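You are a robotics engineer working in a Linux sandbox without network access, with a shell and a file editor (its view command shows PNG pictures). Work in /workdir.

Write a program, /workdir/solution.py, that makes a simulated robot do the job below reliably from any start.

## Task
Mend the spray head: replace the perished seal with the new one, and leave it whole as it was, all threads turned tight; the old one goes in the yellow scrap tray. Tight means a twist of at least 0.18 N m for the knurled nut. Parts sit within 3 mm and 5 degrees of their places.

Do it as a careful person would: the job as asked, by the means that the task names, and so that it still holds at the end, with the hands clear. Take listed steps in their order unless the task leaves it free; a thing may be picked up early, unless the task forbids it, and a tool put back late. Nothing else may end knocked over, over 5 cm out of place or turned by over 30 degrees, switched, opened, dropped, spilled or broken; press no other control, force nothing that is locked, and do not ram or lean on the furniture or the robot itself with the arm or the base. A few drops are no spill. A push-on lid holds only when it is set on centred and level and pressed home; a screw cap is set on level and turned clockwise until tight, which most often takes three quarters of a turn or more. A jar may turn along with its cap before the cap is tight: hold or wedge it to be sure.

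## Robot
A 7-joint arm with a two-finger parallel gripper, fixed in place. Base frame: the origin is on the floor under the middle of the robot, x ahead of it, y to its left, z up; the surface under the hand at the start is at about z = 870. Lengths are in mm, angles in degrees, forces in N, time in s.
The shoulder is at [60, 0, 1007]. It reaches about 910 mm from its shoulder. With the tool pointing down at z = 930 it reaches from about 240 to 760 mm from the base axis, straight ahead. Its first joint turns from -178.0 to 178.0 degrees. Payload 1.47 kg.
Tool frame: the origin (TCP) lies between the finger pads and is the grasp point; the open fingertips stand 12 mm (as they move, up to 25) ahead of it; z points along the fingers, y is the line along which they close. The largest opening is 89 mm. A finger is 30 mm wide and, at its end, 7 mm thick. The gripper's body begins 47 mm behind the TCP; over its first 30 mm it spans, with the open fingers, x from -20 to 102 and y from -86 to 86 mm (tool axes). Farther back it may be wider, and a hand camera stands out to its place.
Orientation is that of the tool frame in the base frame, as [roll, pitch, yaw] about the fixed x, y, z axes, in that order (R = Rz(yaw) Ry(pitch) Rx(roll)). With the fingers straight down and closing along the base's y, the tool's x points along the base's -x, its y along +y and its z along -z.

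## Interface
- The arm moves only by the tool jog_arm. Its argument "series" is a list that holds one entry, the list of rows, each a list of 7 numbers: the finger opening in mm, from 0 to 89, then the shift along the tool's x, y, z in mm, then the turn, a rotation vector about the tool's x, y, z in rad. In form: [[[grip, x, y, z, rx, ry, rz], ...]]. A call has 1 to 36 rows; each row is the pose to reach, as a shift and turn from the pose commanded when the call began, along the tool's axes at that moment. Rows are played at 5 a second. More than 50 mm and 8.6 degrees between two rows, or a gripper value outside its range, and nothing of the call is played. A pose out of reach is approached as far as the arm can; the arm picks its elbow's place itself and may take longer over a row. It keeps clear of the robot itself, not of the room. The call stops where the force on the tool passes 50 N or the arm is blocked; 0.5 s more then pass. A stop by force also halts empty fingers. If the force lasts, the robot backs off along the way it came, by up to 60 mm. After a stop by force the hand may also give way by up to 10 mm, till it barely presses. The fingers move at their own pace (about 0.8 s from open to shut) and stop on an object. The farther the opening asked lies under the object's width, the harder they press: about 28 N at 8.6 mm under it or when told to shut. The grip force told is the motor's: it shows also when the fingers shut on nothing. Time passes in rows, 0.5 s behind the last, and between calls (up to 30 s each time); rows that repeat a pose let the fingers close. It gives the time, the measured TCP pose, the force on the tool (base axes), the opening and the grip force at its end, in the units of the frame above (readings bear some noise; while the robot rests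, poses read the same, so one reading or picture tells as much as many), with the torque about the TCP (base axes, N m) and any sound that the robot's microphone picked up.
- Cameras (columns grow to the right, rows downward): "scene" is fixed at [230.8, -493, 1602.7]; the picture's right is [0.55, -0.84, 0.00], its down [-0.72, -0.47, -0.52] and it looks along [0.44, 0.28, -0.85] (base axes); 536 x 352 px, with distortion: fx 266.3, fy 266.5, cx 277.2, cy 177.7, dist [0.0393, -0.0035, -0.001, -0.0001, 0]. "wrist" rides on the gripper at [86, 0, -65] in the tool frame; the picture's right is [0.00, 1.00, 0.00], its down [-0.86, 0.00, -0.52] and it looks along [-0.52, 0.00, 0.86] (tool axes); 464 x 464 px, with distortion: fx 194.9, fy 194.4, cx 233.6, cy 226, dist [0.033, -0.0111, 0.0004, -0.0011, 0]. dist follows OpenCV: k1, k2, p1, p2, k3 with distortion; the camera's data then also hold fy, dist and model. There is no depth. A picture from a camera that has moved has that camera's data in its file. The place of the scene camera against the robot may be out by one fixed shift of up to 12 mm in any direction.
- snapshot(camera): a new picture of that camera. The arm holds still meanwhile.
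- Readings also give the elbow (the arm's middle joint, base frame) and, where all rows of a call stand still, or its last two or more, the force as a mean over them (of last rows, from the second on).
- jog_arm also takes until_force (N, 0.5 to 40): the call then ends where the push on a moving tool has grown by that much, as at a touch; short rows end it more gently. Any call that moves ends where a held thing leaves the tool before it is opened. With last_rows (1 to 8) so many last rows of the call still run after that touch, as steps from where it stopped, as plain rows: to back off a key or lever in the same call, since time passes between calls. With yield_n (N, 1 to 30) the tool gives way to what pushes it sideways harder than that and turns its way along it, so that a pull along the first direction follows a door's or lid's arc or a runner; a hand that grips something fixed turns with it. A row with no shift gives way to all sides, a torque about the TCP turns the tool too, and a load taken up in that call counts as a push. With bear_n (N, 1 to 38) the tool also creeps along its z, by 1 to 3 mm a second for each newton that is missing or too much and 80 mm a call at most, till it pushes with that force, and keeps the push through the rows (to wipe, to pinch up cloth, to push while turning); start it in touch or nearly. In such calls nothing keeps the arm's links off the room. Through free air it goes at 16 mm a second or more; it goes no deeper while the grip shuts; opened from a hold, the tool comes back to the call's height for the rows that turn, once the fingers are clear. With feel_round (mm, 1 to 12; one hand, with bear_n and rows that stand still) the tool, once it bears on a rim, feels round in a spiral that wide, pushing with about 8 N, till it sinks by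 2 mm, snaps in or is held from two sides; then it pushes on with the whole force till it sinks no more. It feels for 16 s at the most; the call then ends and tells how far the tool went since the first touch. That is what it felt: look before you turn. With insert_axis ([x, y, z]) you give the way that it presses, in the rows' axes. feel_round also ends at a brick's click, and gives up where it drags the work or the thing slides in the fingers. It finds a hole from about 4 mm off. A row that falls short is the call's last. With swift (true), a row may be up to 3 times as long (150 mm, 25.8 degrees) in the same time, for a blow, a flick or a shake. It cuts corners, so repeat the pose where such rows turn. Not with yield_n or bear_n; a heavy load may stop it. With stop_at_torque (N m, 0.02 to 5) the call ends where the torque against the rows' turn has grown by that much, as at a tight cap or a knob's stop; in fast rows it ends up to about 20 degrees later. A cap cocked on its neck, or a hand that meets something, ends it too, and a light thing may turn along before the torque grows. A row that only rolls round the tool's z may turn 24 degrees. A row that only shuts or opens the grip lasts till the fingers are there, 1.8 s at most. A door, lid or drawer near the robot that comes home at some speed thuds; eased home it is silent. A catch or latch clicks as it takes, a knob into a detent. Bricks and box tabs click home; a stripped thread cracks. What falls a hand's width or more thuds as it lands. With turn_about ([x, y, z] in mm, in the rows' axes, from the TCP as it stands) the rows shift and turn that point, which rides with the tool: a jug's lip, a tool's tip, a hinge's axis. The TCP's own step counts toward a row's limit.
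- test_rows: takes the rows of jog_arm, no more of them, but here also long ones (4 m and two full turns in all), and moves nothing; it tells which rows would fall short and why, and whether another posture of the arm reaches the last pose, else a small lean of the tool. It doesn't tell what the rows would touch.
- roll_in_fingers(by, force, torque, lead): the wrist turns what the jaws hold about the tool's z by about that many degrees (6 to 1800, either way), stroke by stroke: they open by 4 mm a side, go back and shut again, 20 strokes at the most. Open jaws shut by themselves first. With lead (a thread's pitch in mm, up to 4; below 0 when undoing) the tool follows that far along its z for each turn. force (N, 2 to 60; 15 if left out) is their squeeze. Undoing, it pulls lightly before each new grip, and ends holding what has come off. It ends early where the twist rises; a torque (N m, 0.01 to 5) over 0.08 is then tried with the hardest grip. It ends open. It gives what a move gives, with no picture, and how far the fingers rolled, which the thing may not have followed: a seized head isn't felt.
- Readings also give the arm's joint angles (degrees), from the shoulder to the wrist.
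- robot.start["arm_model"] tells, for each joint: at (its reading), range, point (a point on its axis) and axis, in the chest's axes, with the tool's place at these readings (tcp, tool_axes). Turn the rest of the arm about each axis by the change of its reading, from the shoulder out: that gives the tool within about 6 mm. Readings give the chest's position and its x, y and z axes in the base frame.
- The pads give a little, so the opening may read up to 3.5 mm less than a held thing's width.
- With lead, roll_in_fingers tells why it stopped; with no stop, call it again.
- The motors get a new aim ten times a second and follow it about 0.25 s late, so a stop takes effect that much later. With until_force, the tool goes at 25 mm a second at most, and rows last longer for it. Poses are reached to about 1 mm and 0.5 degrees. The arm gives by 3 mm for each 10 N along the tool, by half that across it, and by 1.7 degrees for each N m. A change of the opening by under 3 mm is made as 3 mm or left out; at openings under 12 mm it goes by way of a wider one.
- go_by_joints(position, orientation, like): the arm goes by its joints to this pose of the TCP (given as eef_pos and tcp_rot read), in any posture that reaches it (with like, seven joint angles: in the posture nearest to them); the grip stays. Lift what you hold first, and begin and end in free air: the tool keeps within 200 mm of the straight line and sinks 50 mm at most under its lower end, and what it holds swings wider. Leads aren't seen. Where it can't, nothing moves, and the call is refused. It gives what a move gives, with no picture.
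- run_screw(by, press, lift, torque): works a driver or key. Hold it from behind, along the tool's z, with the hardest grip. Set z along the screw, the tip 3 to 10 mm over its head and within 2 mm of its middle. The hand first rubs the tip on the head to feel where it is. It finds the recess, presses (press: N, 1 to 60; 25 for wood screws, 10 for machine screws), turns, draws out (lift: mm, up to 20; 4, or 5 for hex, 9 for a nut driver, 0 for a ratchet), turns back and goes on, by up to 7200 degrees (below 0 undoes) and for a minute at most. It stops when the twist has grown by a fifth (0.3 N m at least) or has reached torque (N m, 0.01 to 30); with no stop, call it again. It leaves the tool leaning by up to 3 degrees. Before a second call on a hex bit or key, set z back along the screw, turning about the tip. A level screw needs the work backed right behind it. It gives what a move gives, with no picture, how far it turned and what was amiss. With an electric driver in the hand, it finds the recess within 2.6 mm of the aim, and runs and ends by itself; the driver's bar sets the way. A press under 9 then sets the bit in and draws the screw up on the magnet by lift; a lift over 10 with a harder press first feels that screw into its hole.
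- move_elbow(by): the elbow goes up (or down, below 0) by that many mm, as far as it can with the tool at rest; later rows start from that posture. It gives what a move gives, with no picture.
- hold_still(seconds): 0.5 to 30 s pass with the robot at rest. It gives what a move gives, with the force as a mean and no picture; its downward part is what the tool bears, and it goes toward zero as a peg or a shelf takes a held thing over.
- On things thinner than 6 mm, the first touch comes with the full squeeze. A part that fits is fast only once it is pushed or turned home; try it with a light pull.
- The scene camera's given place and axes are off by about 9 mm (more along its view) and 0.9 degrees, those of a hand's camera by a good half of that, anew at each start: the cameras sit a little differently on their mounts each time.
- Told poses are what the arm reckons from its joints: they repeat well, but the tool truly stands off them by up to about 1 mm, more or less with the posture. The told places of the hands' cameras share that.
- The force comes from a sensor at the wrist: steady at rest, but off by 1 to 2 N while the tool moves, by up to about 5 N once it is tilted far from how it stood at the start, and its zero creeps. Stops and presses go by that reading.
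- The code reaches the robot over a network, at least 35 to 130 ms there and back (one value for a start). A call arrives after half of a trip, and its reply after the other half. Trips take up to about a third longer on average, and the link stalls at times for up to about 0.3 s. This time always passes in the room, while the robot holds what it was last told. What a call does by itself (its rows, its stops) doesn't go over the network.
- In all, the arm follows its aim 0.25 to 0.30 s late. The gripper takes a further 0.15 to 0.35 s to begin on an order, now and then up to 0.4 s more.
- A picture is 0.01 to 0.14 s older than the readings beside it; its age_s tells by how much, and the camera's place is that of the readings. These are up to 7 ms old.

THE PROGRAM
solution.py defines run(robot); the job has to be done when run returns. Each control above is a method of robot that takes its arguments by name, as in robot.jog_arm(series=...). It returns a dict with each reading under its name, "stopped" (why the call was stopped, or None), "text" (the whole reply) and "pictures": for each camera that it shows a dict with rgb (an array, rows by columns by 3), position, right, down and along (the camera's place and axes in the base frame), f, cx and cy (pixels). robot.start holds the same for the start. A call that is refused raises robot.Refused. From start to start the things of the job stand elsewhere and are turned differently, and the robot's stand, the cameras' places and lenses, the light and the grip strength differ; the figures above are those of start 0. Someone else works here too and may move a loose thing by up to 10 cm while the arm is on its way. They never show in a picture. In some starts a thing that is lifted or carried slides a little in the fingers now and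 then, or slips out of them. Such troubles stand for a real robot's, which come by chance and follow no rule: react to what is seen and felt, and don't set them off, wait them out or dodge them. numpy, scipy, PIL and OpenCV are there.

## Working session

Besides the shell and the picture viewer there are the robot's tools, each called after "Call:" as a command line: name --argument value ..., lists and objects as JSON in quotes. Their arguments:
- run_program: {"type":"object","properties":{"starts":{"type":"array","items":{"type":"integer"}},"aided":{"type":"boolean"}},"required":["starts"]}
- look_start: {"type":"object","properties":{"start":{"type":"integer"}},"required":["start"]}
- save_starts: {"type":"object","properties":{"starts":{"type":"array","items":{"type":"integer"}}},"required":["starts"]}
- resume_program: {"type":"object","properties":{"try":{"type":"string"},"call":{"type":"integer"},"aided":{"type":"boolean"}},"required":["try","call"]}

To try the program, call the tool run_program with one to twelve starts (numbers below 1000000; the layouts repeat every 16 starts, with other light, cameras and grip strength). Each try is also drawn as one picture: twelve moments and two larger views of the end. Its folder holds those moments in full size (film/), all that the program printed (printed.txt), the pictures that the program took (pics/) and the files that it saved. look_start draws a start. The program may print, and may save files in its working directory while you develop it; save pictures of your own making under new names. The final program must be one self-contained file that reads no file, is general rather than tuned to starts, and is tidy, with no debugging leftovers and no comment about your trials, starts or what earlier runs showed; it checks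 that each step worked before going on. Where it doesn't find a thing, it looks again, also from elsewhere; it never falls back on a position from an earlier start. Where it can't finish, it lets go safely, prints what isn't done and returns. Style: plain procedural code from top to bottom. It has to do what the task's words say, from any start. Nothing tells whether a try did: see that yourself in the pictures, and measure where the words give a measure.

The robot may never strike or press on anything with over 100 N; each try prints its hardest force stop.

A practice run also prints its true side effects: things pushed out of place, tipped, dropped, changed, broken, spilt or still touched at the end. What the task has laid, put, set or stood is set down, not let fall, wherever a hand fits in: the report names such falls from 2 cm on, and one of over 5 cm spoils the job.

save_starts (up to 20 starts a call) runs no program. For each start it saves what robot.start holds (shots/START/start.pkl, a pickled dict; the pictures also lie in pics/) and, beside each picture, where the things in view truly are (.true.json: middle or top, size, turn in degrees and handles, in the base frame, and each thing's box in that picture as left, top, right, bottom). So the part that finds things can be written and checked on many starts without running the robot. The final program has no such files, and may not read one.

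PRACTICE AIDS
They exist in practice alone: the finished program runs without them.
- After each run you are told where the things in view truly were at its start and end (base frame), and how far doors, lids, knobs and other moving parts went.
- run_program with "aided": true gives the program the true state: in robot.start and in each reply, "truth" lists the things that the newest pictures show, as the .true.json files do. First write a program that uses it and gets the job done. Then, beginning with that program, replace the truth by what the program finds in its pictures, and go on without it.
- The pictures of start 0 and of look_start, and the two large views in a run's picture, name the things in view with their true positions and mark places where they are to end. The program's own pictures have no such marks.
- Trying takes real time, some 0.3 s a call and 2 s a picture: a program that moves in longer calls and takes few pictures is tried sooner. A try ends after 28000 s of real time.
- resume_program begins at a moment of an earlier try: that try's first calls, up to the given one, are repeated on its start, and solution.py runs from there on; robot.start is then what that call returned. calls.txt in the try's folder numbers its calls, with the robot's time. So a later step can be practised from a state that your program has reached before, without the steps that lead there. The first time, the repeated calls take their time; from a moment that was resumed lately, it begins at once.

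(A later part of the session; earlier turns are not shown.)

```bash
cd /workdir; cp final_v2.py solution.py; cd dev2; cat a_head.py; cat t29.py; cat x_edge.py
```

```text
"""Mend the spray head: strip it, change its seal, build it up again and tighten the nut.

Lengths are in mm, angles in degrees. A stance is (heading, lean): the compass direction in
which the hand camera stands out, and how far the hand leans over toward that side.
"""
from contextlib import suppress
from itertools import product
from types import SimpleNamespace

import cv2
import numpy as np
from numpy.lib.stride_tricks import sliding_window_view
from scipy.ndimage import gaussian_filter1d, map_coordinates
from scipy.optimize import least_squares
from scipy.spatial.transform import Rotation

UP = np.array([0.0, 0.0, 1.0])
SHOULDER = np.array([60.0, 0.0, 1007.0])
TABLE = 870.0       # about; the exact height is felt
COVERS = ('disc', 'plate', 'ring', 'nut')   # the parts over the seal, from the bottom up

# Heights over the table.
BOARD, PEG_SEAT, BASE_TOP, STUD_TOP, NUT_TOP = 8, 17, 32, 104, 107
RING_OVER_BASE = 62
KNOB_ROWS, KNOB_PITCH = np.array([156, 240, 326, 410]), 180
THREAD = 6          # turns of the nut, at 1 mm each
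TIGHT = 0.30        # N m
BACK, FORTH = -57, 33   # the leans between which the hand can swing close over the table
TIPPING = -45       # the lean at which a part that stood on its rim is set down, to settle flat

S = SimpleNamespace()   # what is known of the robot and the room


class Retry(Exception):
    """A step went wrong in a way that another go can mend."""


class NoWay(Retry):
    """The hand cannot get to where it is asked."""


class GiveUp(Exception):
    """The job cannot be finished."""


# ---------------------------------------------------------------- the things of the job

def circle(radius, count, depth=0.0, sign=1, at=(0.0, 0.0), z=0.0):
    """Points of a round edge: x, y, z from the thing's top, normal, and the depth of the wall that hangs from it.

    A depth below 0 marks an edge that shows only where its wall is turned away.
    """
    a = np.arange(count) * 2 * np.pi / count
    c, s = np.cos(a), np.sin(a)
    return np.c_[at[0] + radius * c, at[1] + radius * s, np.full(count, z), sign * c, sign * s, np.full(count, depth)]


def dots(count, pitch_radius, radius, points):
    return np.vstack([circle(radius, points, at=p[:2]) for p in circle(pitch_radius, count)])


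def oblong(length, width, depth, corner):
    sides = ((length, width, 1, 0), (length, width, -1, 0), (width, length, 0, 1), (width, length, 0, -1))
    return np.array([[nx * a / 2 - ny * t, ny * a / 2 + nx * t, 0, nx, ny, depth] for a, b, nx, ny in sides
                     for t in np.linspace(corner - b / 2, b / 2 - corner, 20)])


def thing(colour, edges, height, radius, yaws=(0,), rounding=0.0, on_rim=False, **more):
    """What a thing looks like. One of the colour 'level' may be lighter or darker than its ground."""
    return SimpleNamespace(colour=colour, edges=edges, height=height, radius=radius, yaws=yaws,
                           rounding=rounding, on_rim=on_rim, **more)


def wheel(colour, radius, width):
    """A part that stands on its rim, its axis along x. Each edge point has the normals of its two faces."""
    angles = np.radians(np.arange(0, 360, 10) + np.array([[-5], [0], [5]]))
    before, spokes, after = np.stack([0 * angles, np.cos(angles), np.sin(angles)], -1)
    rim, axle = radius * spokes - [0, 0, radius], np.tile([1, 0, 0], (36, 1))
    edges = [np.c_[rim + side * width / 2 * axle, spokes, side * axle] for side in (1, -1)]
    edges += [np.c_[rim + along * width * axle, before, after] for along in np.linspace(-0.3, 0.3, 5)]
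    return thing(colour, np.vstack(edges), 2 * radius, radius, range(0, 180, 10), on_rim=True)


# seat: height of the part's foot on the head; entry: that height where it begins to slide on;
# tips: height of the fingertips over its foot; squeeze: opening asked for to hold it.
THINGS = {
    'base': thing('red', oblong(100, 84, 24, 7), 24, 66, range(0, 180, 5), 3.0),
    'tray': thing('yellow', oblong(110, 75, 18, 12), 18, 67, range(0, 180, 5), 2.0),
    'nut': thing('dark', np.r_[circle(13.25, 40, 12), circle(3, 16)], 17, 13.3,
                 seat=96, entry=104, tips=6, squeeze=17),
    'ring': thing('blue', np.r_[circle(29.6, 48, 18), circle(20.55, 32, sign=-1)], 18, 29.6,
                  seat=76, entry=90, tips=7, squeeze=56),
    'plate': thing('dark', np.r_[dots(18, 17.45, 1.1, 4), circle(3.6, 10)], 20, 24.5, range(0, 20, 4),
                   seat=70, entry=86, tips=6, squeeze=40),
    'disc': thing('dark', np.r_[dots(8, 12.08, 3.2, 8), circle(3.4, 8)], 8, 19.5, range(0, 45, 5),
                  seat=78, entry=104, tips=1.5, squeeze=31),
    'old seal': thing('brown', np.r_[circle(16.5, 40, 8), circle(9.4, 24, -1, sign=-1)], 8, 17,
                      seat=70, entry=78, tips=1.5, squeeze=31),
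    'new seal': thing('green', np.r_[circle(17, 40, 8), circle(8.9, 24, -1, sign=-1)], 8, 17,
                      seat=70, entry=78, tips=1.5, squeeze=31),
    'upturned nut': thing('dark', np.r_[circle(13.25, 40, 12, z=-5), circle(3, 16)], 17, 13.3),
    'upturned ring': thing('blue', np.r_[circle(29.6, 48, 18), circle(25, 32, sign=-1)], 18, 29.6),
    'upturned plate': thing('level', np.r_[circle(24.5, 36), circle(20.5, 32), circle(3.6, 12, z=-17)], 20, 24.5),
    'upturned disc': thing('level', np.r_[circle(19.5, 40), circle(3.4, 16)], 8, 19.5),
    'nut on its rim': wheel('dark', 13.25, 12),
    'ring on its rim': wheel('blue', 29.6, 18),
    'plate on its rim': wheel('level', 24.5, 20),
}
RING_WALL = SimpleNamespace(offset=21.9, width=14.8, play=3, open=22, squeeze=9, release=19.5, tips=13.5,
                            short=8.5, shifts=())


# ---------------------------------------------------------------- geometry

def compass(angle):
    return np.array([np.cos(np.radians(angle)), np.sin(np.radians(angle)), 0.0])


def bearing(v):
    return np.degrees(np.arctan2(v[1], v[0]))


def turn(vector):
    return Rotation.from_rotvec(vector, degrees=True).as_matrix()


def at_height(p, z):
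    return np.array([p[0], p[1], z], float)


def apart(p, q):
    return np.hypot(p[0] - q[0], p[1] - q[1])


def tool_axes(stance):
    return turn([0, 0, stance[0]]) @ turn([0, stance[1], 0]) @ np.diag([1.0, -1.0, -1.0])


def fingertip(gap):
    """How far the fingertips stand ahead of the TCP at this opening."""
    return np.sqrt(55 ** 2 - (gap / 2 - 9) ** 2) - 30.04

import pickle,glob,re,sys,copy,collections
src=''.join(open(f'/workdir/dev2/{f}.py').read() for f in ('a_head','b_vision','c_move','d_task'))
exec('\n'.join(l for l in src.split('\n') if not l.endswith('#D')))
def glide(*a,**k): return False
def set_gap(g): pass
def stance_now(): return np.array(S.stance,float)
def go(name,st):
    g=grip_of(name); p=task_at(name,S.tops[name],g,False)[0](st)[1]
    S.place=S.head+160*UP+40*S.out; S.stance=np.array([min(headings(S.place),key=astray),8.]); S.gap=70
    travel(p,st,g.open)
    S.place,S.stance,S.gap=p,np.array(st,float),g.squeeze
    t=free_spot(name,g,st[1]) if name in S.fallen else seated(name)
    task=task_at(name,t,g,name not in S.fallen); s2=best_stance(task,st[1])[1]
    try: travel(task[0](s2)[1],s2)
    except NoWay: raise NoWay('back')
rng=np.random.default_rng(0); seen=set()
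for f in sorted(glob.glob('/workdir/runs/036_*/log.txt')+glob.glob('/workdir/runs/04[36]_*/log.txt')+glob.glob('/workdir/runs/03[12]_*/log.txt')):
    d=f[:-8]; lay=int(d.split('start')[1])%16
    m=re.search(r'===== new seal fit after call (\d+)',open(f).read())
    if not m or lay in seen or lay%2!=int(sys.argv[1]): continue
    seen.add(lay)
    base=pickle.load(open(f'{d}/ck_{m.group(1)}.pkl','rb')); res=collections.Counter(); bad=[]
    for name in ('ring','plate','disc','nut','new seal'):
        for k in range(14):
            vars(S).clear(); vars(S).update(copy.deepcopy(base)); S.overviews=[]; S.clutter={}; map_bench([])
            along=np.cross(UP,S.out); along*=np.sign((S.head-S.peg)@along)
            p=S.tops[name]+rng.uniform(50,100)*compass(rng.uniform(0,360)); r=THINGS[name].radius
            if distances(at_height(p,S.table+10)[None],(name,'board','beyond'))[0]<r+8 or (p-S.peg)@along>325-r: continue
            b=distances(at_height(p,S.table+1)[None],[q for q in S.solids if q!='board'])[0]
            note_part(name,at_height(p,S.table+THINGS[name].height+BOARD*(b<0)))
            try:
                g=grip_of(name); go(name,plan_move(task_at(name,S.tops[name],g,False),at_head(name,g))); res['direct']+=1
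            except NoWay as e: res['blocked']+=1; bad.append(('D',str(e)[:4],name,int((p-S.peg)@along),int((p-S.peg)@S.out)))
            except GiveUp:
                S.fallen[name]=SimpleNamespace(axis=UP,upturned=False,on_table=True,on_rim=False)
                try:
                    g=grip_of(name); go(name,plan_move(task_at(name,S.tops[name],g,False),at_spot(name,g),UP,(1,-1))); res['fallback']+=1
                except NoWay as e: res['blocked']+=1; bad.append(('F',str(e)[:4],name,int((p-S.peg)@along),int((p-S.peg)@S.out)))
                except GiveUp as e:
                    res['fail']+=1
    print(lay,dict(res),bad,flush=True)

# test rig: puts parked parts close to the leaflet before they are refitted
import random as _rd
def _displace(name):
    global free_spot
    along = np.cross(UP, S.out); along *= np.sign((S.head - S.peg) @ along)
    S.fallen[name] = SimpleNamespace(axis=UP, upturned=False, on_table=True, on_rim=False)
    old, was = free_spot, S.tops[name]
    best_stance.__defaults__ = (UP, (1, -1))
    try:
        for _ in range(40):
            p = at_height(S.peg + dbg.rnd.uniform(262, 282) * along + dbg.rnd.uniform(145, 215) * S.out, S.table + THINGS[name].height)
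            g = grip_of(name)
            if distances(at_height(p, S.table + 5)[None], (name, 'beyond'))[0] > 40 and max(best_stance(task_at(name, p, g, False), l)[2] for l in (24, 33)) > 0: break
        else:
            print('rig: no place'); return
        free_spot = lambda *a: p
        set_right(name); note('EDGE', name, p)
        S.lost.add(name); S.tops[name] = was
    finally:
        free_spot = old; best_stance.__defaults__ = (UP, (1,)); S.fallen.pop(name, None)
_shift = shift
def shift(name, target, deliver):
    if deliver is fit and name in dbg.plan:
        stage('rig', name)
        try:
            _displace(name)
        except (Retry, GiveUp) as e:
            print('rig:', e); S.lost.add(name)
    return _shift(name, target, deliver)
_run0 = _run
def _run(robot):
    dbg.rnd = _rd.Random(int(abs(robot.start['eef_pos'][0]*1000+robot.start['pictures']['wrist']['f']*100)))
    dbg.plan = ['ring', dbg.rnd.choice(('nut', 'plate', 'disc'))]
    print(dbg.plan)
    _run0(robot)
```

```bash
cd /workdir/dev2; sed -n 1,520p d_task.py
```

```text
# ---------------------------------------------------------------- finding things

def note_head(top, axes):
    S.head, S.head_axes = at_height(top, S.table), axes
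    mark('base', top, S.table + BASE_TOP, (50, 42), yaw=bearing(axes[:, 0]))
    mark('lever', top, S.table + 55, (40, 14), 12, bearing(axes[:, 0]))
    mark('stack', top, S.table + (NUT_TOP + THREAD if 'nut' in S.stack else STUD_TOP), radius=30)
    for name in S.stack:
        S.tops[name] = seated(name)


def note_tray(top, axes):
    S.tray = top
    mark('tray', top, top[2], (47, 29.5), 8, bearing(axes[:, 0]), wall=4.5)


def note_part(name, top):
    S.tops[name] = top
    mark(name, top, top[2], radius=THINGS[name].radius)


def seated(name):
    """The middle of a part's top when it sits on the head."""
    return S.head + (THINGS[name].seat + THINGS[name].height) * UP


def spot(view, name, height, least):
    """A coloured thing anywhere in the view, height over the table: top and axes, or None."""
    found = []
    for near in colour_patches(view, THINGS[name].colour, S.table + height):
        if apart(near, SHOULDER) < 900:
            score, top, axes = match(view, name, near, 40 if THINGS[name].radius > 30 else 15)
            if name == 'base' and 'ring' in S.stack:
                score = min(score, match(view, 'ring', top + RING_OVER_BASE * UP, 8)[0] + 0.05)
            found.append((score, top, axes))
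    score, top, axes = max(found, key=lambda f: f[0], default=(0, None, None))
    note('spot', name, score, top)  #D
    if score < least:
        return None
    if name == 'base':
        crosswise = match(view, name, top, 20, [bearing(axes[:, 1])])[1:]
        top, axes = max((top, axes), crosswise, key=lambda pose: refine(view, name, *pose, rise=12)[2])
    return refine(view, name, top, axes, tilt=3 * (name == 'tray'))[:2]


def go_round(azimuth, radius, height, wrist, lean):
    """Takes the hand round the shoulder to this azimuth; farther out if the elbow has no room behind it."""
    for outward in (0, 60, 100):
        first = bearing(S.place - SHOULDER)
        angles = np.linspace(first, azimuth, int(abs(azimuth - first) / 30) + 2)
        with suppress(NoWay):
            for angle in angles if outward else angles[1:]:
                place = at_height(SHOULDER + (radius + outward) * compass(angle), S.table + height)
                if glide(place, (angle + 360 - wrist * S.side, lean)):
                    raise GiveUp('the hand met something while looking round')
            return


def overview(azimuth, radius=290, height=300):
    """A picture of the bench from well back, the hand at this azimuth from the shoulder."""
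    if S.place[2] < S.table + 280:
        with suppress(NoWay):
            glide(at_height(S.place + 80 * S.out * ('cabinet' in S.solids), S.table + 300))
    go_round(azimuth, radius, height, 158, 30)
    return look()


def survey():
    """Finds the head, the new seal, the tray and the cabinet from afar."""
    views, found = [], {}
    wanted = {'base': (BASE_TOP, 0.38), 'new seal': (PEG_SEAT + 8, 0.42), 'tray': (BOARD + 18, 0.5)}

    def take(azimuth, **how):
        views.append(overview(azimuth, **how))
        for name, (height, least) in wanted.items():
            seen = spot(views[-1], name, height, least)
            if seen:
                found[name] = seen

    for azimuth in (-20, 20, -60, 60, -100, 100):
        take(azimuth)
        if 'base' in found:
            break
    else:
        raise GiveUp('the spray head was not found')
    note_head(*found['base'])
    middle = bearing(S.head - SHOULDER)
    lift_elbow()
    take(middle + 22)
    take(middle - 26)
    take(middle, radius=330, height=320)
    for aside in (-45, 45, -10, 10):
        if len(found) < len(wanted) or not find_cabinet(views):
            take(middle + aside, radius=310 - aside / 2)
    if len(found) < len(wanted):
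        raise GiveUp(f'not found: {", ".join(sorted(set(wanted) - set(found)))}')
    note_head(*found['base'])
    note_tray(*found['tray'])
    note_part('new seal', found['new seal'][0])
    S.peg, S.overviews = S.tops['new seal'], views
    map_bench(views)


def map_bench(views):
    """Notes the cabinet over the bench and the board under the work, and closes off what lies beyond its ends."""
    cabinet = find_cabinet(views)
    if cabinet:
        S.out, knob = cabinet
        yaw, lowest = bearing(S.out), S.table + KNOB_ROWS[0]
        mark('cabinet', knob - 224 * S.out, 2000, (200, 900), yaw=yaw, z_foot=lowest - 36)
        for k in range(-3, 4):
            mark(f'knobs {k}', knob + k * KNOB_PITCH * compass(yaw + 90) - 12 * S.out, 2000, (14, 14), yaw=yaw,
                 z_foot=lowest - 13)
        note('cabinet', yaw, dbg.cab, 'head n', (S.head - knob) @ S.out, 'seal n', (S.peg - knob) @ S.out)  #D
    elif 'cabinet' not in S.solids:
        S.out = compass(bearing(SHOULDER - S.head))
    along = np.cross(UP, S.out)
    along *= np.sign((S.head - S.peg) @ along)
    mark('board', S.peg + 88 * along + 34 * S.out, S.table + BOARD, (210, 75), yaw=bearing(along))
    mark('beyond', S.peg + 500 * along + 75 * S.out, S.table + 270, (200, 275), yaw=bearing(along))
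    mark('dish', S.peg - 210 * along + 140 * S.out, S.table + 42, radius=80)


def over_head(stance, gap, clear=16):
    """The TCP place that keeps the fingertips clear by so much over the tight nut."""
    corner = tool_axes(stance)[:, 2] * fingertip(gap) - 15 * np.sin(np.radians(stance[1])) * UP
    return S.head + (NUT_TOP + clear) * UP - corner


def pick_side():
    """Winds the wrist to that side of its end stop on which the camera can face away from the cabinet."""
    azimuth = bearing(S.head - SHOULDER)
    skew = (bearing(S.out) - bearing((S.head + S.peg) / 2 - SHOULDER)) % 360 - 180
    if skew * S.side < -6:
        set_gap(44)
        go_round(azimuth, 290, 300, 150, 0)
        S.side = -S.side
        go_round(azimuth, 290, 300, 150, 0)


def touch_nut():
    """The height of the nut's top, felt with the shut fingers."""
    task = (lambda s: [over_head(s, 0), over_head(s, 0, 0)], 44, ('stack',))
    stance = plan_move(task, task)
    corner = np.array([15.0 * (stance[1] > 0), 0, fingertip(0)])
    aside = 8 * compass(stance[0]) * (stance[1] > 0)
    place = S.head + NUT_TOP * UP - tool_axes(stance) @ corner + aside
    travel(place + 16 * UP, stance, 0)
    if not glide(place + 4 * UP, pace=2, until_force=3) and not glide(place - 8 * UP, pace=0.8, until_force=3):
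        raise Retry('the nut was not felt')
    place, axes = measured()
    height = (place + axes @ corner)[2]
    rise(16)
    glide(S.place, gap=44)
    return height


def head_edges(view):
    """The edges of the head's base and of its ring in a view, each fitted on its own."""
    near, eye = S.head + BASE_TOP * UP, camera(view)[0]
    yaws = bearing(S.head_axes[:, 0]) + np.arange(-6, 7, 3)
    tries = [match(view, 'base', eye + scale * (near - eye), 16, yaws) for scale in (0.92, 0.96, 1, 1.04, 1.08)]
    top, axes, _ = refine(view, 'base', *max(tries, key=lambda found: found[0])[1:], rise=8)
    ring = refine(view, 'ring', match(view, 'ring', top + RING_OVER_BASE * UP, 8)[1], axes, rise=3)[0]
    edges = [find_edges(view, 'base', top, axes, 1.5),
             find_edges(view, 'ring', ring - RING_OVER_BASE * UP, axes, 1.5, RING_OVER_BASE)]
    note('head_edges', top, np.array([e.agree for e in edges]))  #D
    if edges[0].agree < 0.4:
        raise Retry('the spray head has moved')
    return [e for e in edges if e.agree > 0.4]


def calibrate():
    """Learns how the camera sits on the hand, and the head's exact place and height."""
    edges = []

    def fit_head(view, rise):
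        edges.extend(head_edges(view))
        before = S.mount
        top, axes = solve(edges, at_height(S.head, S.table + BASE_TOP), S.head_axes, rise, mount=True)
        agree = [find_edges(e.view, e.name, top, axes, 1.5, e.over).agree for e in edges]
        note('calibrate', top, np.array(agree), S.mount)  #D
        if min(agree) < 0.3:
            S.mount = before
            raise Retry('the spray head has moved')
        note_head(top, axes)

    travel(S.head + 130 * S.out + 170 * UP, (min(headings(S.head), key=astray), 30), 76)
    lift_elbow()
    front = look()
    seen = spot(front, 'base', BASE_TOP, 0.38)
    if not seen:
        survey()
        raise Retry('the spray head has moved')
    note_head(*seen)
    fit_head(front, 1)
    poses = [(S.head + 30 * S.out + 38 * compass(h) + 150 * UP, (h, 12), 76) for h in headings(S.head)]
    fan = [pose for pose in poses if astray(pose[1][0]) < 90 and room(*pose) > 5]
    if not fan:
        raise GiveUp('there is no room for the hand at the spray head')
    for k in (0, len(fan) // 2, -1):
        travel(*fan[k])
        fit_head(look(), 1)
    lift_elbow()
    map_bench(S.overviews + [front])
    height = touch_nut()
    if abs(height - S.table - NUT_TOP) > 8:
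        raise Retry('the nut is not felt where it is seen')
    S.table = height - NUT_TOP
    note_head(S.head, S.head_axes)
    S.calibrated = True
    fit_head(look(), 0)
    map_bench(S.overviews + [front])
    seen = spot(front, 'tray', BOARD + 18, 0.45)
    if seen:
        note_tray(*seen)
    seen = spot(front, 'new seal', PEG_SEAT + 8, 0.42)
    if seen:
        note_part('new seal', seen[0])


def see_head(view):
    """Updates the head's place from its red base; False if it is not where it was."""
    yaw = bearing(S.head_axes[:, 0])
    score, top, axes = match(view, 'base', S.head + BASE_TOP * UP, 12, yaw + np.arange(-12, 13, 3))
    top, axes, agree = refine(view, 'base', top, axes, reaches=(3, 2, 1.5))
    note('head', score, agree, top - S.head, bearing(axes[:, 0]) - yaw)  #D
    if score < 0.33 or agree < 0.4:
        return False
    note_head(top, axes)
    return True


def view_from(point):
    """A picture with the hand over this point, or as little off it toward open space as gives it room."""
    gap = S.gap if S.held else 70
    along = np.cross(UP, S.out)
    along *= np.sign((S.head - point) @ along)
    for outward, inward in sorted(product(range(0, 121, 20), range(0, 126, 25)), key=sum):
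        place = at_height(point + outward * S.out + inward * along, S.table + NUT_TOP + 55)
        options = [(room(place, (h, 8), gap), h) for h in headings(place)[:16]]
        free, heading = max(options, key=lambda option: min(option[0], 15))
        if free > 5:
            with suppress(NoWay):
                travel(place, (heading, 8), gap)
                return look()
    return None


def vantage_points(near):
    """Moves the camera to one place after another over the bench, the nearest first; yields the views."""
    along = np.cross(UP, S.out)
    middle = (S.head + S.peg) / 2
    points = [middle + a * along + b * S.out for a in (-130, 0, 130) for b in (50, 150, 250)]
    for point in [near + 40 * S.out] + sorted(points, key=lambda p: apart(p, near)):
        view = view_from(point)
        if view:
            yield view


def find_head():
    for view in vantage_points(S.head + 40 * S.out):
        for height in (BASE_TOP, BASE_TOP - BOARD):
            seen = spot(view, 'base', height, 0.38)
            if seen:
                return note_head(*seen)
    raise GiveUp('the spray head is lost')


def find_tray():
    for view in vantage_points(S.tray + 30 * S.out):
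        seen = spot(view, 'tray', BOARD + 18, 0.45)
        if seen:
            return note_tray(*seen)
    raise GiveUp('the scrap tray is lost')


def see_part(view, name, near, reach):
    """The middle of a part's top, within reach of near and at its height, or None."""
    score, top, axes = match(view, name, near, reach)
    top, axes, agree = refine(view, name, top, axes, reaches=(2, 1.5, 1.5))
    note('part', name, score, agree, top - near)  #D
    return top if score > 0.4 and agree > (0.25 if name == 'old seal' else 0.55) else None


def search(views, shape, near, reach, feet):
    """Matches (score, top, axes), the best first, of a thing that may lie askew at any of these heights.

    One on its rim can only stand upright, on the table or on the board.
    """
    leans = [np.eye(3)] + [turn(tilt * compass(way)) for tilt in (14, 32, 54) for way in range(0, 360, 45)]
    if THINGS[shape].on_rim:
        leans, feet = leans[:1], (0, BOARD)
    poses = [lean @ turn([0, 0, yaw]) for lean in leans for yaw in THINGS[shape].yaws]
    levels = [at_height(near, S.table + foot + THINGS[shape].height) for foot in feet]
    return sorted((one for level in levels for one in matches(views, shape, level, reach, poses)),
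                  key=lambda one: -one[0])


def likely_places(view, name, shapes):
    """Where a lost part's top may be, the likeliest first: on the head, or on the bench clear of the other parts."""
    part = THINGS[name]
    found = search([view], name, S.head, 20, (part.seat, part.entry))[:1]
    for shape in shapes:
        others = [S.head + 74 * UP] + [top for other, top in S.tops.items() if other != name]
        taken = list(project(view, np.array(others)))
        for one in search([view], shape, S.place + 10 * S.axes[:, 0], 100, (0, 8, 18, 32)):
            pixel = project(view, one[1])
            if len(taken) < len(others) + 2 and np.linalg.norm(taken - pixel, axis=1).min() > 14:
                found.append(one)
                taken.append(pixel)
    note('likely', [(round(float(s), 2), t.round()) for s, t, _ in found])  #D
    return [top for score, top, _ in sorted(found, key=lambda one: -one[0]) if score > 0.33]


def inspect(name, shapes, near):
    """How a part lies whose top is about at near, from two close views.

    Returns by how much more of its edges agree than is needed to be sure, and its middle, axis and shape.
    A face that would be seen edge on is not believed, as any straight edge fits it.
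    """
    part = THINGS[name]
    views = [view_from(near + 20 * S.out + aside * np.cross(UP, S.out)) for aside in (-45, 45)]
    feet = near[2] - S.table - part.height + np.arange(-12, 13, 4)
    found = [(-1, (near, UP, name))]
    for shape in shapes if all(views) else ():
        _, top, axes = search(views, shape, near, 20, feet)[0]
        for reach in (3, 2, 1.5, 1.5, 1.5):
            edges = [find_edges(view, shape, top, axes, reach) for view in views]
            top, axes = solve(edges, top, axes, 5, 10)
        needed = {'old seal': 0.4, 'nut': 0.66}.get(name, 0.5) + 0.17 * (THINGS[shape].colour == 'level')
        surplus = np.mean([e.agree for e in edges]) - needed
        note('inspect', shape, surplus, top, np.degrees(np.arccos(axes[2, 2])))  #D
        if THINGS[shape].on_rim:
            axis, credible = axes[:, 0], abs(axes[2, 0]) < 0.25
        else:
            sights = [camera(view)[0] - top for view in views]
            axis, credible = axes[:, 2], max(axes[:, 2] @ sight / np.linalg.norm(sight) for sight in sights) > 0.4
        if credible:
            found.append((surplus, (top - axes[:, 2] * THINGS[shape].height / 2, axis, shape)))
    return max(found, key=lambda one: one[0] + (one[0] > 0) - 0.3 * np.hypot(*one[1][1][:2]))


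def note_found(name, middle, axis, shape):
    """Notes a part as seated on the head, as standing on the table, or else as fallen."""
    part, on_rim = THINGS[name], THINGS[shape].on_rim
    foot, level = middle[2] - part.height / 2 - S.table, axis[2] > np.cos(np.radians(12))
    S.lost.discard(name)
    S.fallen.pop(name, None)
    if level and abs(foot - part.seat) < 4 and apart(middle, S.head) < 4:
        S.stack.add(name)
        S.tops[name] = seated(name)
        return
    on_table = level and foot < 4
    note_part(name, at_height(middle, S.table + part.height + (0 if on_table else foot)))
    if shape != name or not on_table or any(apart(middle, place) < 5 for place in S.shunned):
        S.fallen[name] = SimpleNamespace(axis=axis, upturned=shape != name, on_table=on_table, on_rim=on_rim)
    if on_rim:
        mark(name, middle, middle[2] + part.radius, radius=part.radius)


def find_part(name):
    """Searches the head and the bench for a part that is not where it was left, whichever way up it lies."""
    shapes = [shape for shape in (name, f'upturned {name}', f'{name} on its rim') if shape in THINGS]
    S.solids.pop(name, None)
    if apart(S.place, S.head) < 50:
        rise(max(S.table + STUD_TOP + 32 - S.place[2], 0))
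    best = (-0.15, None)
    for view in vantage_points(S.tops[name]):
        for top in likely_places(view, name, shapes):
            seen = inspect(name, [name] if top[2] > S.table + THINGS[name].seat else shapes, top)
            best = max(best, seen, key=lambda one: one[0])
            if best[0] > 0:
                return note_found(name, *best[1])
    if best[1] is None:
        raise GiveUp(f'the {name} is lost')
    return note_found(name, *best[1])


# ---------------------------------------------------------------- handling parts

def grip_of(name):
    """How a part is taken where it lies now. The ring is soft off the head, so there it is taken by its wall."""
    part = THINGS[name]
    width = 2 * part.radius
    if name in S.fallen:
        squeeze = {'ring': 44, 'old seal': 26, 'new seal': 26}.get(name, part.squeeze)
        tips = part.height / 2 - 7 if S.fallen[name].on_rim else part.tips
        return SimpleNamespace(offset=0, width=width, play=width - squeeze + 1, open=width + 13, squeeze=squeeze,
                               release=width + 11, tips=tips, short=0, shifts=(-10, 10))
    if name == 'ring' and name not in S.stack:
        return RING_WALL
    return SimpleNamespace(offset=0, width=width, play=3.5, open=width + 11, squeeze=part.squeeze,
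                           release=width + 8, tips=part.tips, short=0, shifts=())


def grip_place(name, top, stance, grip):
    """The TCP place for holding a part whose top is at top.

    A leaning finger grips near its low corner; in a tight spot the grip may be shifted along the pads.
    """
    height, slope = THINGS[name].height, np.sin(np.radians(stance[1]))
    places = []
    for shift in (0 if grip is RING_WALL else np.clip(stance[1], -6, 6), *grip.shifts):
        tips = grip.tips + (grip is not RING_WALL) * max(15 * abs(slope) - shift * slope - 0.7, 0)
        if not places or tips < height - 3:
            places.append(top + (tips - height) * UP - tool_axes(stance) @ [shift, -grip.offset, fingertip(grip.width)])
    if len(places) == 1:
        return places[0]
    return max(places, key=lambda place: min(room(place, stance, grip.open, (name,)), 3))


def headroom(name, top, on_head):
    """How far a part has to be lifted from there to be carried off."""
    foot = top[2] - THINGS[name].height - S.table
    on_rim = name in S.fallen and S.fallen[name].on_rim
    return max((STUD_TOP + 6 if on_head else BOARD + 24) - foot, 20) + on_rim * THINGS[name].radius


def task_at(name, top, grip, on_head):
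    def places(stance):
        low = grip_place(name, top, stance, grip)
        return [low, low + headroom(name, top, on_head) * UP]

    raised = top[2] - THINGS[name].height > S.table + BOARD - 2
    return places, grip.open, (name,) + ('board',) * int(raised) + ('stack', 'lever') * on_head


def held_top():
    place, axes = measured()
    return place + axes @ S.hold


def carry_place(top):
    """The TCP place that brings the top of the held part to top."""
    return top - tool_axes(S.stance) @ S.hold


def missed(name, how):
    """The Retry for a part that was not to be had. Off the head, it is then looked for anew."""
    if name not in S.stack:
        S.lost.add(name)
        S.shunned.append(S.tops[name])
    return Retry(f'the {name} {how}')


def pick(name, target):
    """Looks at a part from close by, grips it and lifts it. target gives the task that follows."""
    grip, on_head = grip_of(name), name in S.stack
    for _ in range(5):
        top = S.tops[name]
        here = task_at(name, top, grip, on_head)
        try:
            stance = plan_move(here, target(name, grip))
        except GiveUp:
            if on_head:
                raise
            raise missed(name, 'lies too cramped for its usual grip') from None
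        travel(here[0](stance)[1], stance, grip.open)
        view = look()
        if on_head:
            if not see_head(view):
                find_head()
                continue
        else:
            seen = see_part(view, name, top, 20)
            if seen is None:
                raise missed(name, 'is not seen where it was')
            note_part(name, seen)
        if apart(top, S.tops[name]) < 5:
            return take(name, grip)
    raise Retry(f'the {name} does not stay in its place')


def take(name, grip):
    """Lowers the open fingers round the part under them, grips it and lifts it."""
    top, hover, on_head = S.tops[name], S.place[2], name in S.stack
    low = grip_place(name, top, S.stance, grip)
    if apart(low, S.place) > 1:
        glide(at_height(low, hover))
    met = glide(low, pace=4, until_force=4)
    if met:
        rise(1.5)
    if met and S.place[2] > low[2] + grip.play or not close_on(name, top, grip):
        rise(hover - S.place[2])
        raise missed(name, 'was not caught')
    if not pull_up(hover):
        glide(low, pace=3, until_force=4)
        let_go()
        if on_head:
            S.stack.add(name)
        rise(hover - S.place[2])
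        raise missed(name, 'does not come away')
    note_head(S.head, S.head_axes)


def pull_up(height):
    """Lifts the held part to this height, with a few light pulls if it sticks; tells whether it came."""
    for _ in range(5):
        if not glide(at_height(S.place, height), pace=4.5, until_force=5):
            return True
        if S.reading['ft_force'][2] < -4:
            break
    return False


def close_on(name, top, grip):
    """Shuts the fingers on a part; if they do not find it between them, they open again."""
    set_gap(grip.squeeze)
    if abs(S.reading['finger_gap'] - grip.width) > grip.play or not gripping():
        set_gap(grip.open)
        return False
    place, axes = measured()
    S.held, S.grip, S.lean, S.hold = name, grip, S.stance[1], axes.T @ (top - place)
    S.hold[1] = -grip.offset
    S.stack.discard(name)
    S.solids.pop(name, None)
    return True
```

```bash
cd /workdir/dev2; sed -n 520,953p d_task.py; cat hook.py
```

```text
def let_go(gap=None):
    name, top = S.held, held_top()
    S.held = None
    set_gap(gap or S.grip.release)
    return name, top


def see_held(view):
    """Measures how the part lies in the fingers; the wider parts show their height and lean as well."""
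    name, near = S.held, held_top()
    wide = THINGS[name].radius > 18
    score, top, axes = match(view, name, near, 8)
    top, axes, agree = refine(view, name, top, axes, 3 * wide, 5 * wide, reaches=(2, 2, 1.5, 1.5))
    place, hand = measured()
    note('held', name, score, agree, hand.T @ (top - near), 'free', agree, hand.T @ (top - near), np.degrees(hand.T @ axes[:, 2])[:2])  #D
    if score > 0.3 and agree > 0.45:
        S.hold = hand.T @ (top - place)


def lower_onto(top, slack=4):
    """Lowers the held part toward top until it touches; returns how far above top it ended."""
    gentle = 0.7 if 'seal' in S.held else 1.0
    goal = carry_place(top)
    if S.place[2] - goal[2] < 5 or not glide(goal + 3 * UP, pace=4, until_force=3):
        glide(goal - slack * UP, pace=gentle, until_force=3)
    return held_top()[2] - top[2]


def free_spot(name, grip, lean=0):
    """The top of a part as it would stand on the best bare spot of the bench before the board."""
    along = np.cross(UP, S.out)
    middle = at_height((S.head + S.peg) / 2, S.table)
    middle += S.out * ((S.peg - middle) @ S.out)
    points = np.array([middle + a * along + b * S.out for a in range(-200, 201, 20) for b in range(160, 261, 20)])
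    points = [p for p in points[distances(points + 2 * UP, (name, 'board')) > 58]
              if all(apart(p, q) > 30 for q in S.shunned)]
    upturned = name in S.fallen and S.fallen[name].upturned
    for point in sorted(points, key=lambda p: apart(p, S.head) + 2000 * max(clutter(p) - 0.02, 0)):
        top = point + THINGS[name].height * UP
        if apart(point, SHOULDER) > 270 and best_stance(task_at(name, top, grip, False), lean)[2] > 8:
            if not upturned or swing_heading(name, top, 4) is not None:
                return top
    raise GiveUp(f'there is no free spot for the {name}')


def clutter(point):
    """The sharpest edge about this point of the bench, as the overview that shows the least has it."""
    key = tuple(np.round(point[:2] / 10))
    if key not in S.clutter:
        sharpest = []
        for view in S.overviews:
            if plan(view, 'open', point, 18, 2.5).min() > 0:
                shade = cv2.GaussianBlur(np.log(plan(view, 'level', point, 18, 2.5)), (0, 0), 1)
                sharpest.append(np.hypot(*np.gradient(shade)).max())
        S.clutter[key] = min(sharpest, default=0.05)
    return S.clutter[key]


def at_spot(name, grip):
    return task_at(name, free_spot(name, grip), grip, False)


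def at_tray(name, grip):
    places, _, skip = task_at(name, S.tray - 6 * UP, grip, False)
    return places, 37.5, skip


def at_head(name, grip):
    return task_at(name, seated(name), grip, True)


def carry(task, top, on_head):
    """Brings the held part over top, level and ready to be lowered."""
    _, stance, free = best_stance(task, S.lean)
    if free < -4:
        raise Retry(f'there is no room for the hand as it holds the {S.held}')
    travel(top + headroom(S.held, top, on_head) * UP - tool_axes(stance) @ S.hold, stance)


def park():
    """Stands the held part on the bench."""
    name = S.held
    top = free_spot(name, S.grip, S.lean)
    try:
        carry(task_at(name, top, S.grip, False), top, False)
    except NoWay:
        S.shunned.append(top)
        raise
    lower_onto(top)
    note_part(name, at_height(let_go()[1], top[2]))
    S.lost.add(name)
    rise(headroom(name, top, False))
    seen = None if name in S.fallen else see_part(look(), name, S.tops[name], 12)
    if seen is not None:
        note_part(name, seen)
        S.lost.discard(name)


def scrap():
    """Lays the held seal in the scrap tray."""
    name = S.held
    for _ in range(4):
        aim = S.tray
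        carry(at_tray(name, S.grip), aim - 6 * UP, False)
        view = look()
        top, axes, agree = refine(view, 'tray', *match(view, 'tray', aim, 15)[1:], rise=3, tilt=3)
        note('tray', agree, top - S.tray)  #D
        if agree < 0.45:
            find_tray()
        else:
            note_tray(top, axes)
            if apart(aim, top) < 6:
                break
    else:
        raise Retry('the scrap tray does not stay in its place')
    glide(at_height(carry_place(S.tray), S.place[2]))
    lower_onto(S.tray - 6 * UP, 10)
    S.tops[name] = at_height(let_go(37.5)[1], S.tray[2] - 6)
    rise(28)
    if see_part(look(), name, S.tops[name], 15) is None:
        S.lost.add(name)


def find_way_in(name):
    """Dabs the held part down round the head's axis until it slides on."""
    part = THINGS[name]
    grid = np.dstack(np.meshgrid(np.arange(-3.5, 3.6, 0.25), np.arange(-3.5, 3.6, 0.25), [0.0]))
    grid = grid.reshape(29, 29, 3)
    chance = np.exp(-(grid ** 2).sum(-1) / (2 * 0.9 ** 2))
    mouth = S.head + (part.entry + part.height) * UP
    drift = np.zeros(3)
    for _ in range(16):
        offset = grid.reshape(-1, 3)[cv2.GaussianBlur(chance, (0, 0), 1.5).argmax()]
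        for _ in range(3):
            glide(carry_place(mouth + offset - drift + 2.5 * UP), pace=4, until_force=4)
            miss = at_height(held_top() - mouth - offset, 0)
            drift += 0.7 * miss
            if np.linalg.norm(miss) < 0.35:
                break
        glide(carry_place(mouth + offset - drift - 4 * UP), pace=0.7, until_force=3)
        ended = held_top() - mouth
        note('dab', name, offset, ended, drift)  #D
        if ended[2] < -2.5:
            return True
        chance *= 1 - 0.85 * np.exp(-(((grid - at_height(ended, 0)) ** 2).sum(-1) / 0.7 ** 2) ** 2)
    return False


def fit():
    """Puts the held part on the head."""
    name = S.held
    for _ in range(4):
        aim = seated(name)
        carry(at_head(name, S.grip), aim, True)
        view = look()
        if not see_head(view):
            find_head()
        elif apart(aim, S.head) < 5:
            break
    else:
        raise Retry('the spray head does not stay in its place')
    see_held(view)
    hover = S.place[2]
    if not find_way_in(name) or not slide_home(name):
        rise(hover - S.place[2])
        raise Retry(f'the {name} does not go on')
    let_go()
    S.stack.add(name)
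    rise(hover - S.place[2])
    view = look()
    if not see_head(view):
        find_head()
    elif name != 'nut':
        seen = see_part(view, name, seated(name), 8)
        if seen is None or apart(seen, S.head) > 2.2:
            S.stack.discard(name)
            S.lost.add(name)


def slide_home(name):
    """Lowers the part that has found its way in; tells whether it went all the way."""
    height = seated(name)[2] + S.grip.short
    for _ in range(4):
        off = lower_onto(at_height(held_top(), height), 0 if S.grip.short else 4)
        note('fitted off', name, off)  #D
        if off < 2:
            return True
    return False


def swing_heading(name, top, least):
    """The roomiest heading at which the hand can swing far back and forth at a part on the table, or None."""
    place, gap = at_height(top, S.table + 25), 2 * THINGS[name].radius + 13
    free = {heading: min(room(place, (heading, lean), gap, (name,), over_table=-10) for lean in (BACK, 0, FORTH))
            for heading in headings(top)}
    for heading in sorted(free, key=free.get, reverse=True)[:10]:
        poses = [(place + 100 * UP, (heading, 0)), (place, (heading, BACK)), (place, (heading, FORTH))]
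        if free[heading] > least and in_reach(poses):
            return heading
    return None


def turn_over(name, heading):
    """Turns a part over where it lies: a quarter turn onto its rim, a new grip, and another quarter."""
    part, grip, axes = THINGS[name], grip_of(name), tool_axes((heading, BACK))
    middle = at_height(S.tops[name], S.table + part.height / 2)
    S.lost.add(name)
    for toward, rest in ((-UP, part.radius), (compass(heading), part.height / 2)):
        at_tips = middle + toward * part.height / 4
        corner = at_tips - axes[:, 0] * (at_tips[2] - S.table - 1.5) / axes[2, 0]
        low = corner - axes @ [-15, 0, fingertip(grip.width)]
        if toward[2]:
            travel(low + 45 * UP, (heading, BACK), grip.open)
        else:
            glide(low + 5 * UP, (heading, BACK))
        met = glide(low, pace=3, until_force=4)
        if met and S.place[2] > low[2] + 3 or not close_on(name, middle, grip):
            rise(60)
            raise missed(name, 'was not caught')
        S.lean = FORTH
        rise(25)
        glide(at_height(middle, S.table + part.radius + 18) - tool_axes((heading, FORTH)) @ S.hold, (heading, FORTH))
        lower_onto(at_height(middle, S.table + rest))
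        middle = at_height(let_go(grip.width + 6)[1], S.table + rest)
    note_part(name, at_height(middle, S.table + part.height))
    rise(45)


def set_right(name):
    """Turns over a fallen part if there is room for that; any other is stood on a bare spot first."""
    lie, top, grip = S.fallen[name], S.tops[name], grip_of(name)
    if lie.upturned and lie.on_table:
        heading = swing_heading(name, top, 1)
        if heading is not None:
            return turn_over(name, heading)
        S.shunned.append(top)
    here = task_at(name, top, grip, bool(top[2] > S.table + THINGS[name].seat))
    stance = plan_move(here, at_spot(name, grip), lie.axis, (1, -1), 21 * lie.on_rim)
    travel(here[0](stance)[1], stance, grip.open)
    take(name, grip)
    level = S.lean - np.degrees(np.arcsin(lie.axis @ compass(stance[0])))
    S.lean = TIPPING if lie.on_rim else np.clip(level, -30, 30)
    park()


def arrived(name, deliver):
    if deliver is fit:
        return name in S.stack
    if deliver is scrap:
        return apart(S.tops[name], S.tray) < 35
    return name not in S.fallen and S.tops[name][2] < S.table + THINGS[name].height + 3


def shift(name, target, deliver):
    """Picks a part and delivers it, as often as it takes."""
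    stage(name, deliver.__name__)  #D
    for _ in range(14):
        try:
            if S.held:
                park()
            if name in S.lost:
                find_part(name)
            if arrived(name, deliver):
                return
            if name in S.fallen:
                set_right(name)
            else:
                pick(name, target)
                deliver()
        except Retry as trouble:
            print(f'{trouble}; trying again')
    raise GiveUp(f'the {name} could not be put in its place')


# ---------------------------------------------------------------- the nut

def nut_place(stance, press=0.0):
    """The TCP place that holds the nut, wherever it stands on its thread."""
    return grip_place('nut', S.head + (NUT_TOP - press) * UP, stance, grip_of('nut'))


def swing(gap, heading, press, pace):
    """Steps that turn the hand about the head's axis, from its stance to this heading."""
    first, lean = stance_now()[0], S.stance[1]
    count = int(abs(heading - first) / (min(pace, 8) if lean else pace)) + 1
    S.stance = np.array([heading, lean])
    return [(gap, nut_place((h, lean), press), tool_axes((h, lean))) for h in np.linspace(first, heading, count + 1)]


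def reach_nut():
    """Lowers the open fingers round the nut; returns the headings between which they can turn it."""
    for _ in range(4):
        aim = S.head
        low, high, lean = widest_swing(lambda s: [nut_place(s), nut_place(s, -25)], 36)
        note('swing', low, high, lean)  #D
        if high - low < 12:
            raise GiveUp('there is no room to turn the nut')
        stance = (min(low, high, key=astray), lean)
        travel(nut_place(stance, -25), stance, 36)
        if not see_head(look()):
            find_head()
        elif apart(aim, S.head) < 5:
            glide(nut_place(stance, -25))
            if not glide(nut_place(stance), pace=4, until_force=4):
                return low, high
            glide(nut_place(stance, -25))
    raise Retry('the fingers do not get round the nut')


def leave_nut():
    set_gap(36)
    rise(25)


def regrip(heading):
    """Lets go of the nut and grips it anew at this heading."""
    steps = [(34, S.place, S.axes)] + swing(34, heading, 0, 23)
    jog(steps + [steps[-1], (THINGS['nut'].squeeze, *steps[-1][1:])])
    if not 24 < S.reading['finger_gap'] < 29:
        leave_nut()
        raise Retry('the nut is not between the fingers')


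def unscrew():
    """Undoes the nut until a light pull finds it free."""
    low, high = reach_nut()
    while S.undone < THREAD + 4:
        regrip(low)
        jog(swing(S.gap, high, 0, 23))
        S.undone += (high - low) / 360
        if S.undone > THREAD + 0.1:
            held_back = glide(S.place + 3 * UP, pace=0.6, until_force=2.5)
            glide(nut_place(S.stance), pace=1.5)
            if not held_back:
                S.undone = THREAD
                return leave_nut()
    leave_nut()
    raise GiveUp('the nut does not come off')


def screw_down():
    """Runs the nut down its thread, the last part in short steps, until it is tight."""
    low, high = reach_nut()
    regrip(high)
    while S.reading['wrist_torque'][2] < TIGHT:
        if S.undone < -4:
            leave_nut()
            raise GiveUp('the nut does not get tight')
        if S.stance[0] - low < 2:
            regrip(high)
        heading = S.stance[0]
        if S.undone > (heading - low) / 360 + 0.1:
            jog(swing(S.gap, low, 1.2, 23), stop_at_torque=TIGHT)
        else:
            jog(swing(S.gap, max(heading - 8, low), 2, 8))
        S.stance[0] = stance_now()[0]
        S.undone -= (heading - S.stance[0]) / 360
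    note('tight', S.undone, S.reading['wrist_torque'])  #D
    leave_nut()
    if abs(touch_nut() - S.table - NUT_TOP) > 1.5:
        raise GiveUp('the nut is tight but stands too high')


# ---------------------------------------------------------------- the job

def persist(step):
    stage(step.__name__)  #D
    for _ in range(5):
        try:
            return step()
        except Retry as trouble:
            print(f'{trouble}; trying again')
    raise GiveUp(f'{step.__name__} kept failing')


def withdraw():
    """Sets down whatever is held and takes the hand away from the work."""
    troubles = (Retry, GiveUp, S.robot.Refused)
    with suppress(*troubles):
        if S.held:
            park()
    with suppress(*troubles):
        if S.held:
            glide(at_height(S.place, S.table + fingertip(S.gap)), pace=2, until_force=3)
    with suppress(*troubles):
        if S.held:
            let_go()
        elif gripping():
            set_gap(36)
    with suppress(*troubles):
        glide(at_height(S.place, max(S.place[2], S.table + NUT_TOP + 45)), pace=5, until_force=8)
    with suppress(*troubles):
        glide(at_height(S.place + 110 * S.out, max(S.place[2], S.table + 190)))


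def begin(robot):
    """Sets up what is known before anything has been seen."""
    vars(S).clear()
    S.robot, S.reading = robot, robot.start
    S.place, S.axes = measured()                # the pose that the arm was last told
    S.stance, S.gap = stance_now(), 89
    S.side = 1 if robot.start['joint angles'][6] > 0 else -1    # which way the wrist is wound
    S.mount, S.calibrated = np.zeros(6), False  # the camera's shift and turn on its mount
    S.table, S.out = TABLE, compass(180)        # out: the direction in which the cabinet faces
    S.solids, S.clutter = {}, {}                # obstacles, and how bare the spots of the bench look
    S.tops, S.held = {}, None                   # the middle of each part's top, and the part in the fingers
    S.lost, S.fallen = set(), {}                # parts to be looked for, and parts to be set right
    S.shunned = []                              # places where a part was not to be had or put
    S.stack = {'old seal', *COVERS}             # the parts that sit on the head
    S.undone = 0.0                              # turns by which the nut is undone


def run(robot):
    begin(robot)
    to_do = ['scrap the old seal', *(f'fit the {name}' for name in ('new seal', *COVERS)), 'tighten the nut']
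    try:
        persist(survey)
        persist(pick_side)
        persist(calibrate)
        persist(unscrew)
        for name in reversed(COVERS):
            shift(name, at_spot, park)
        shift('old seal', at_tray, scrap)
        to_do.pop(0)
        for name in ('new seal', *COVERS):
            shift(name, at_head, fit)
            to_do.pop(0)
        persist(screw_down)
        print('The spray head is mended.')
    except (GiveUp, Retry, robot.Refused) as trouble:
        print(f'Stopped: {trouble}. Not done: {", ".join(to_do)}.')
    withdraw()


# ---- dev only
import pickle as _pk, traceback as _tb, time as _tm
np.set_printoptions(suppress=True, precision=2, linewidth=220)
dbg = SimpleNamespace(n=0, calls=0, log=None, truth=None, seen={})
def note(*a):
    print(*[round(float(x), 2) if isinstance(x, (float, np.floating)) else x for x in a], file=dbg.log, flush=True)
def keep(picture):
    dbg.n += 1; dbg.calls += 1
    d = dict(picture); d.update(eef_pos=S.reading['eef_pos'], tcp_rot=S.reading['tcp_rot'], gap=S.reading['finger_gap'], mount=S.mount, table=S.table, truth=dbg.truth)
    _pk.dump(d, open(f'x_{dbg.n}.pkl', 'wb')); note(f'#{dbg.calls} pic', dbg.n)
    for t in dbg.truth or []:
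        if t['name'] in ('spray head','knurled nut','guard ring','spray plate','swirl disc','perished seal','new seal','scrap tray','repair board','steel parts dish'):
            k = (*t['centre'], t['yaw'], t['tilt']); o = dbg.seen.get(t['name'])
            if o is None or max(abs(a - b) for a, b in zip(k, o)) > 1.5: note('      TRUE', t['name'], k); dbg.seen[t['name']] = k
_STD = ('t','eef_pos','tcp_rot','ft_force','wrist_torque','finger_gap','grip_force','stopped','text','pictures','truth','joint angles','elbow','chest position','chest axes','mean force',"joints allow a turn about the tool's z of")
def trace(rows, options, err):
    r = S.reading; dbg.calls += 1
    note(f'  #{dbg.calls}', r['t'], len(rows), 'g%.0f' % rows[-1][0], ''.join(f'{k[0]}{v}' for k, v in options.items()), r['eef_pos'], 'e', (S.axes @ err[:3]).round(1), np.degrees(err[3:]).round(1), 'F', r['ft_force'], 'T', r['wrist_torque'][2], 'g', r['finger_gap'], r['grip_force'], 'J', [round(j) for j in r['joint angles']], (r['stopped'] or '')[:70], {k: v for k, v in r.items() if k not in _STD and not k.startswith('stopped in')} or '')
def stage(*a):
    note('=====', *a, 'after call', dbg.calls)
    d = {k: v for k, v in vars(S).items() if k not in ('robot', 'reading', 'overviews')}
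    _pk.dump(d, open(f'ck_{dbg.calls}.pkl', 'wb'))
    if a[0] == 'unscrew':
        _pk.dump([SimpleNamespace(**{**vars(v), 'rgb': None, 'maps': {k: v.maps[k] for k in ('open', 'level')}}) for v in S.overviews], open('ck_views.pkl', 'wb'))
def restore(robot, run_dir, call):
    vars(S).clear(); vars(S).update(_pk.load(open(f'/workdir/runs/{run_dir}/ck_{call}.pkl', 'rb')))
    S.overviews = _pk.load(open(f'/workdir/runs/{run_dir}/ck_views.pkl', 'rb'))
    S.robot, S.reading = robot, robot.start; dbg.calls = call; vars(S).setdefault('fallen', {}); vars(S).setdefault('shunned', [])
class _Spy:
    def __init__(s, r): s.r = r
    def __getattr__(s, k): return getattr(s.r, k)
    def snapshot(s, **k):
        r = s.r.snapshot(**k); dbg.truth = r.get('truth'); return r
_run = run
def run(robot):
    dbg.log = open('log.txt', 'w'); t0 = _tm.time()
    try:
        _run(_Spy(robot))
    except Exception:
        note(_tb.format_exc()); print(_tb.format_exc()[-700:])
    print('t', S.reading['t'], 'real', round(_tm.time() - t0), 'cpu', round(_tm.process_time()))
_print = print
def print(*a, **k):
    _print(*a, **k)
    if 'file' not in k and dbg.log: _print('>>>', *a, file=dbg.log, flush=True)
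```

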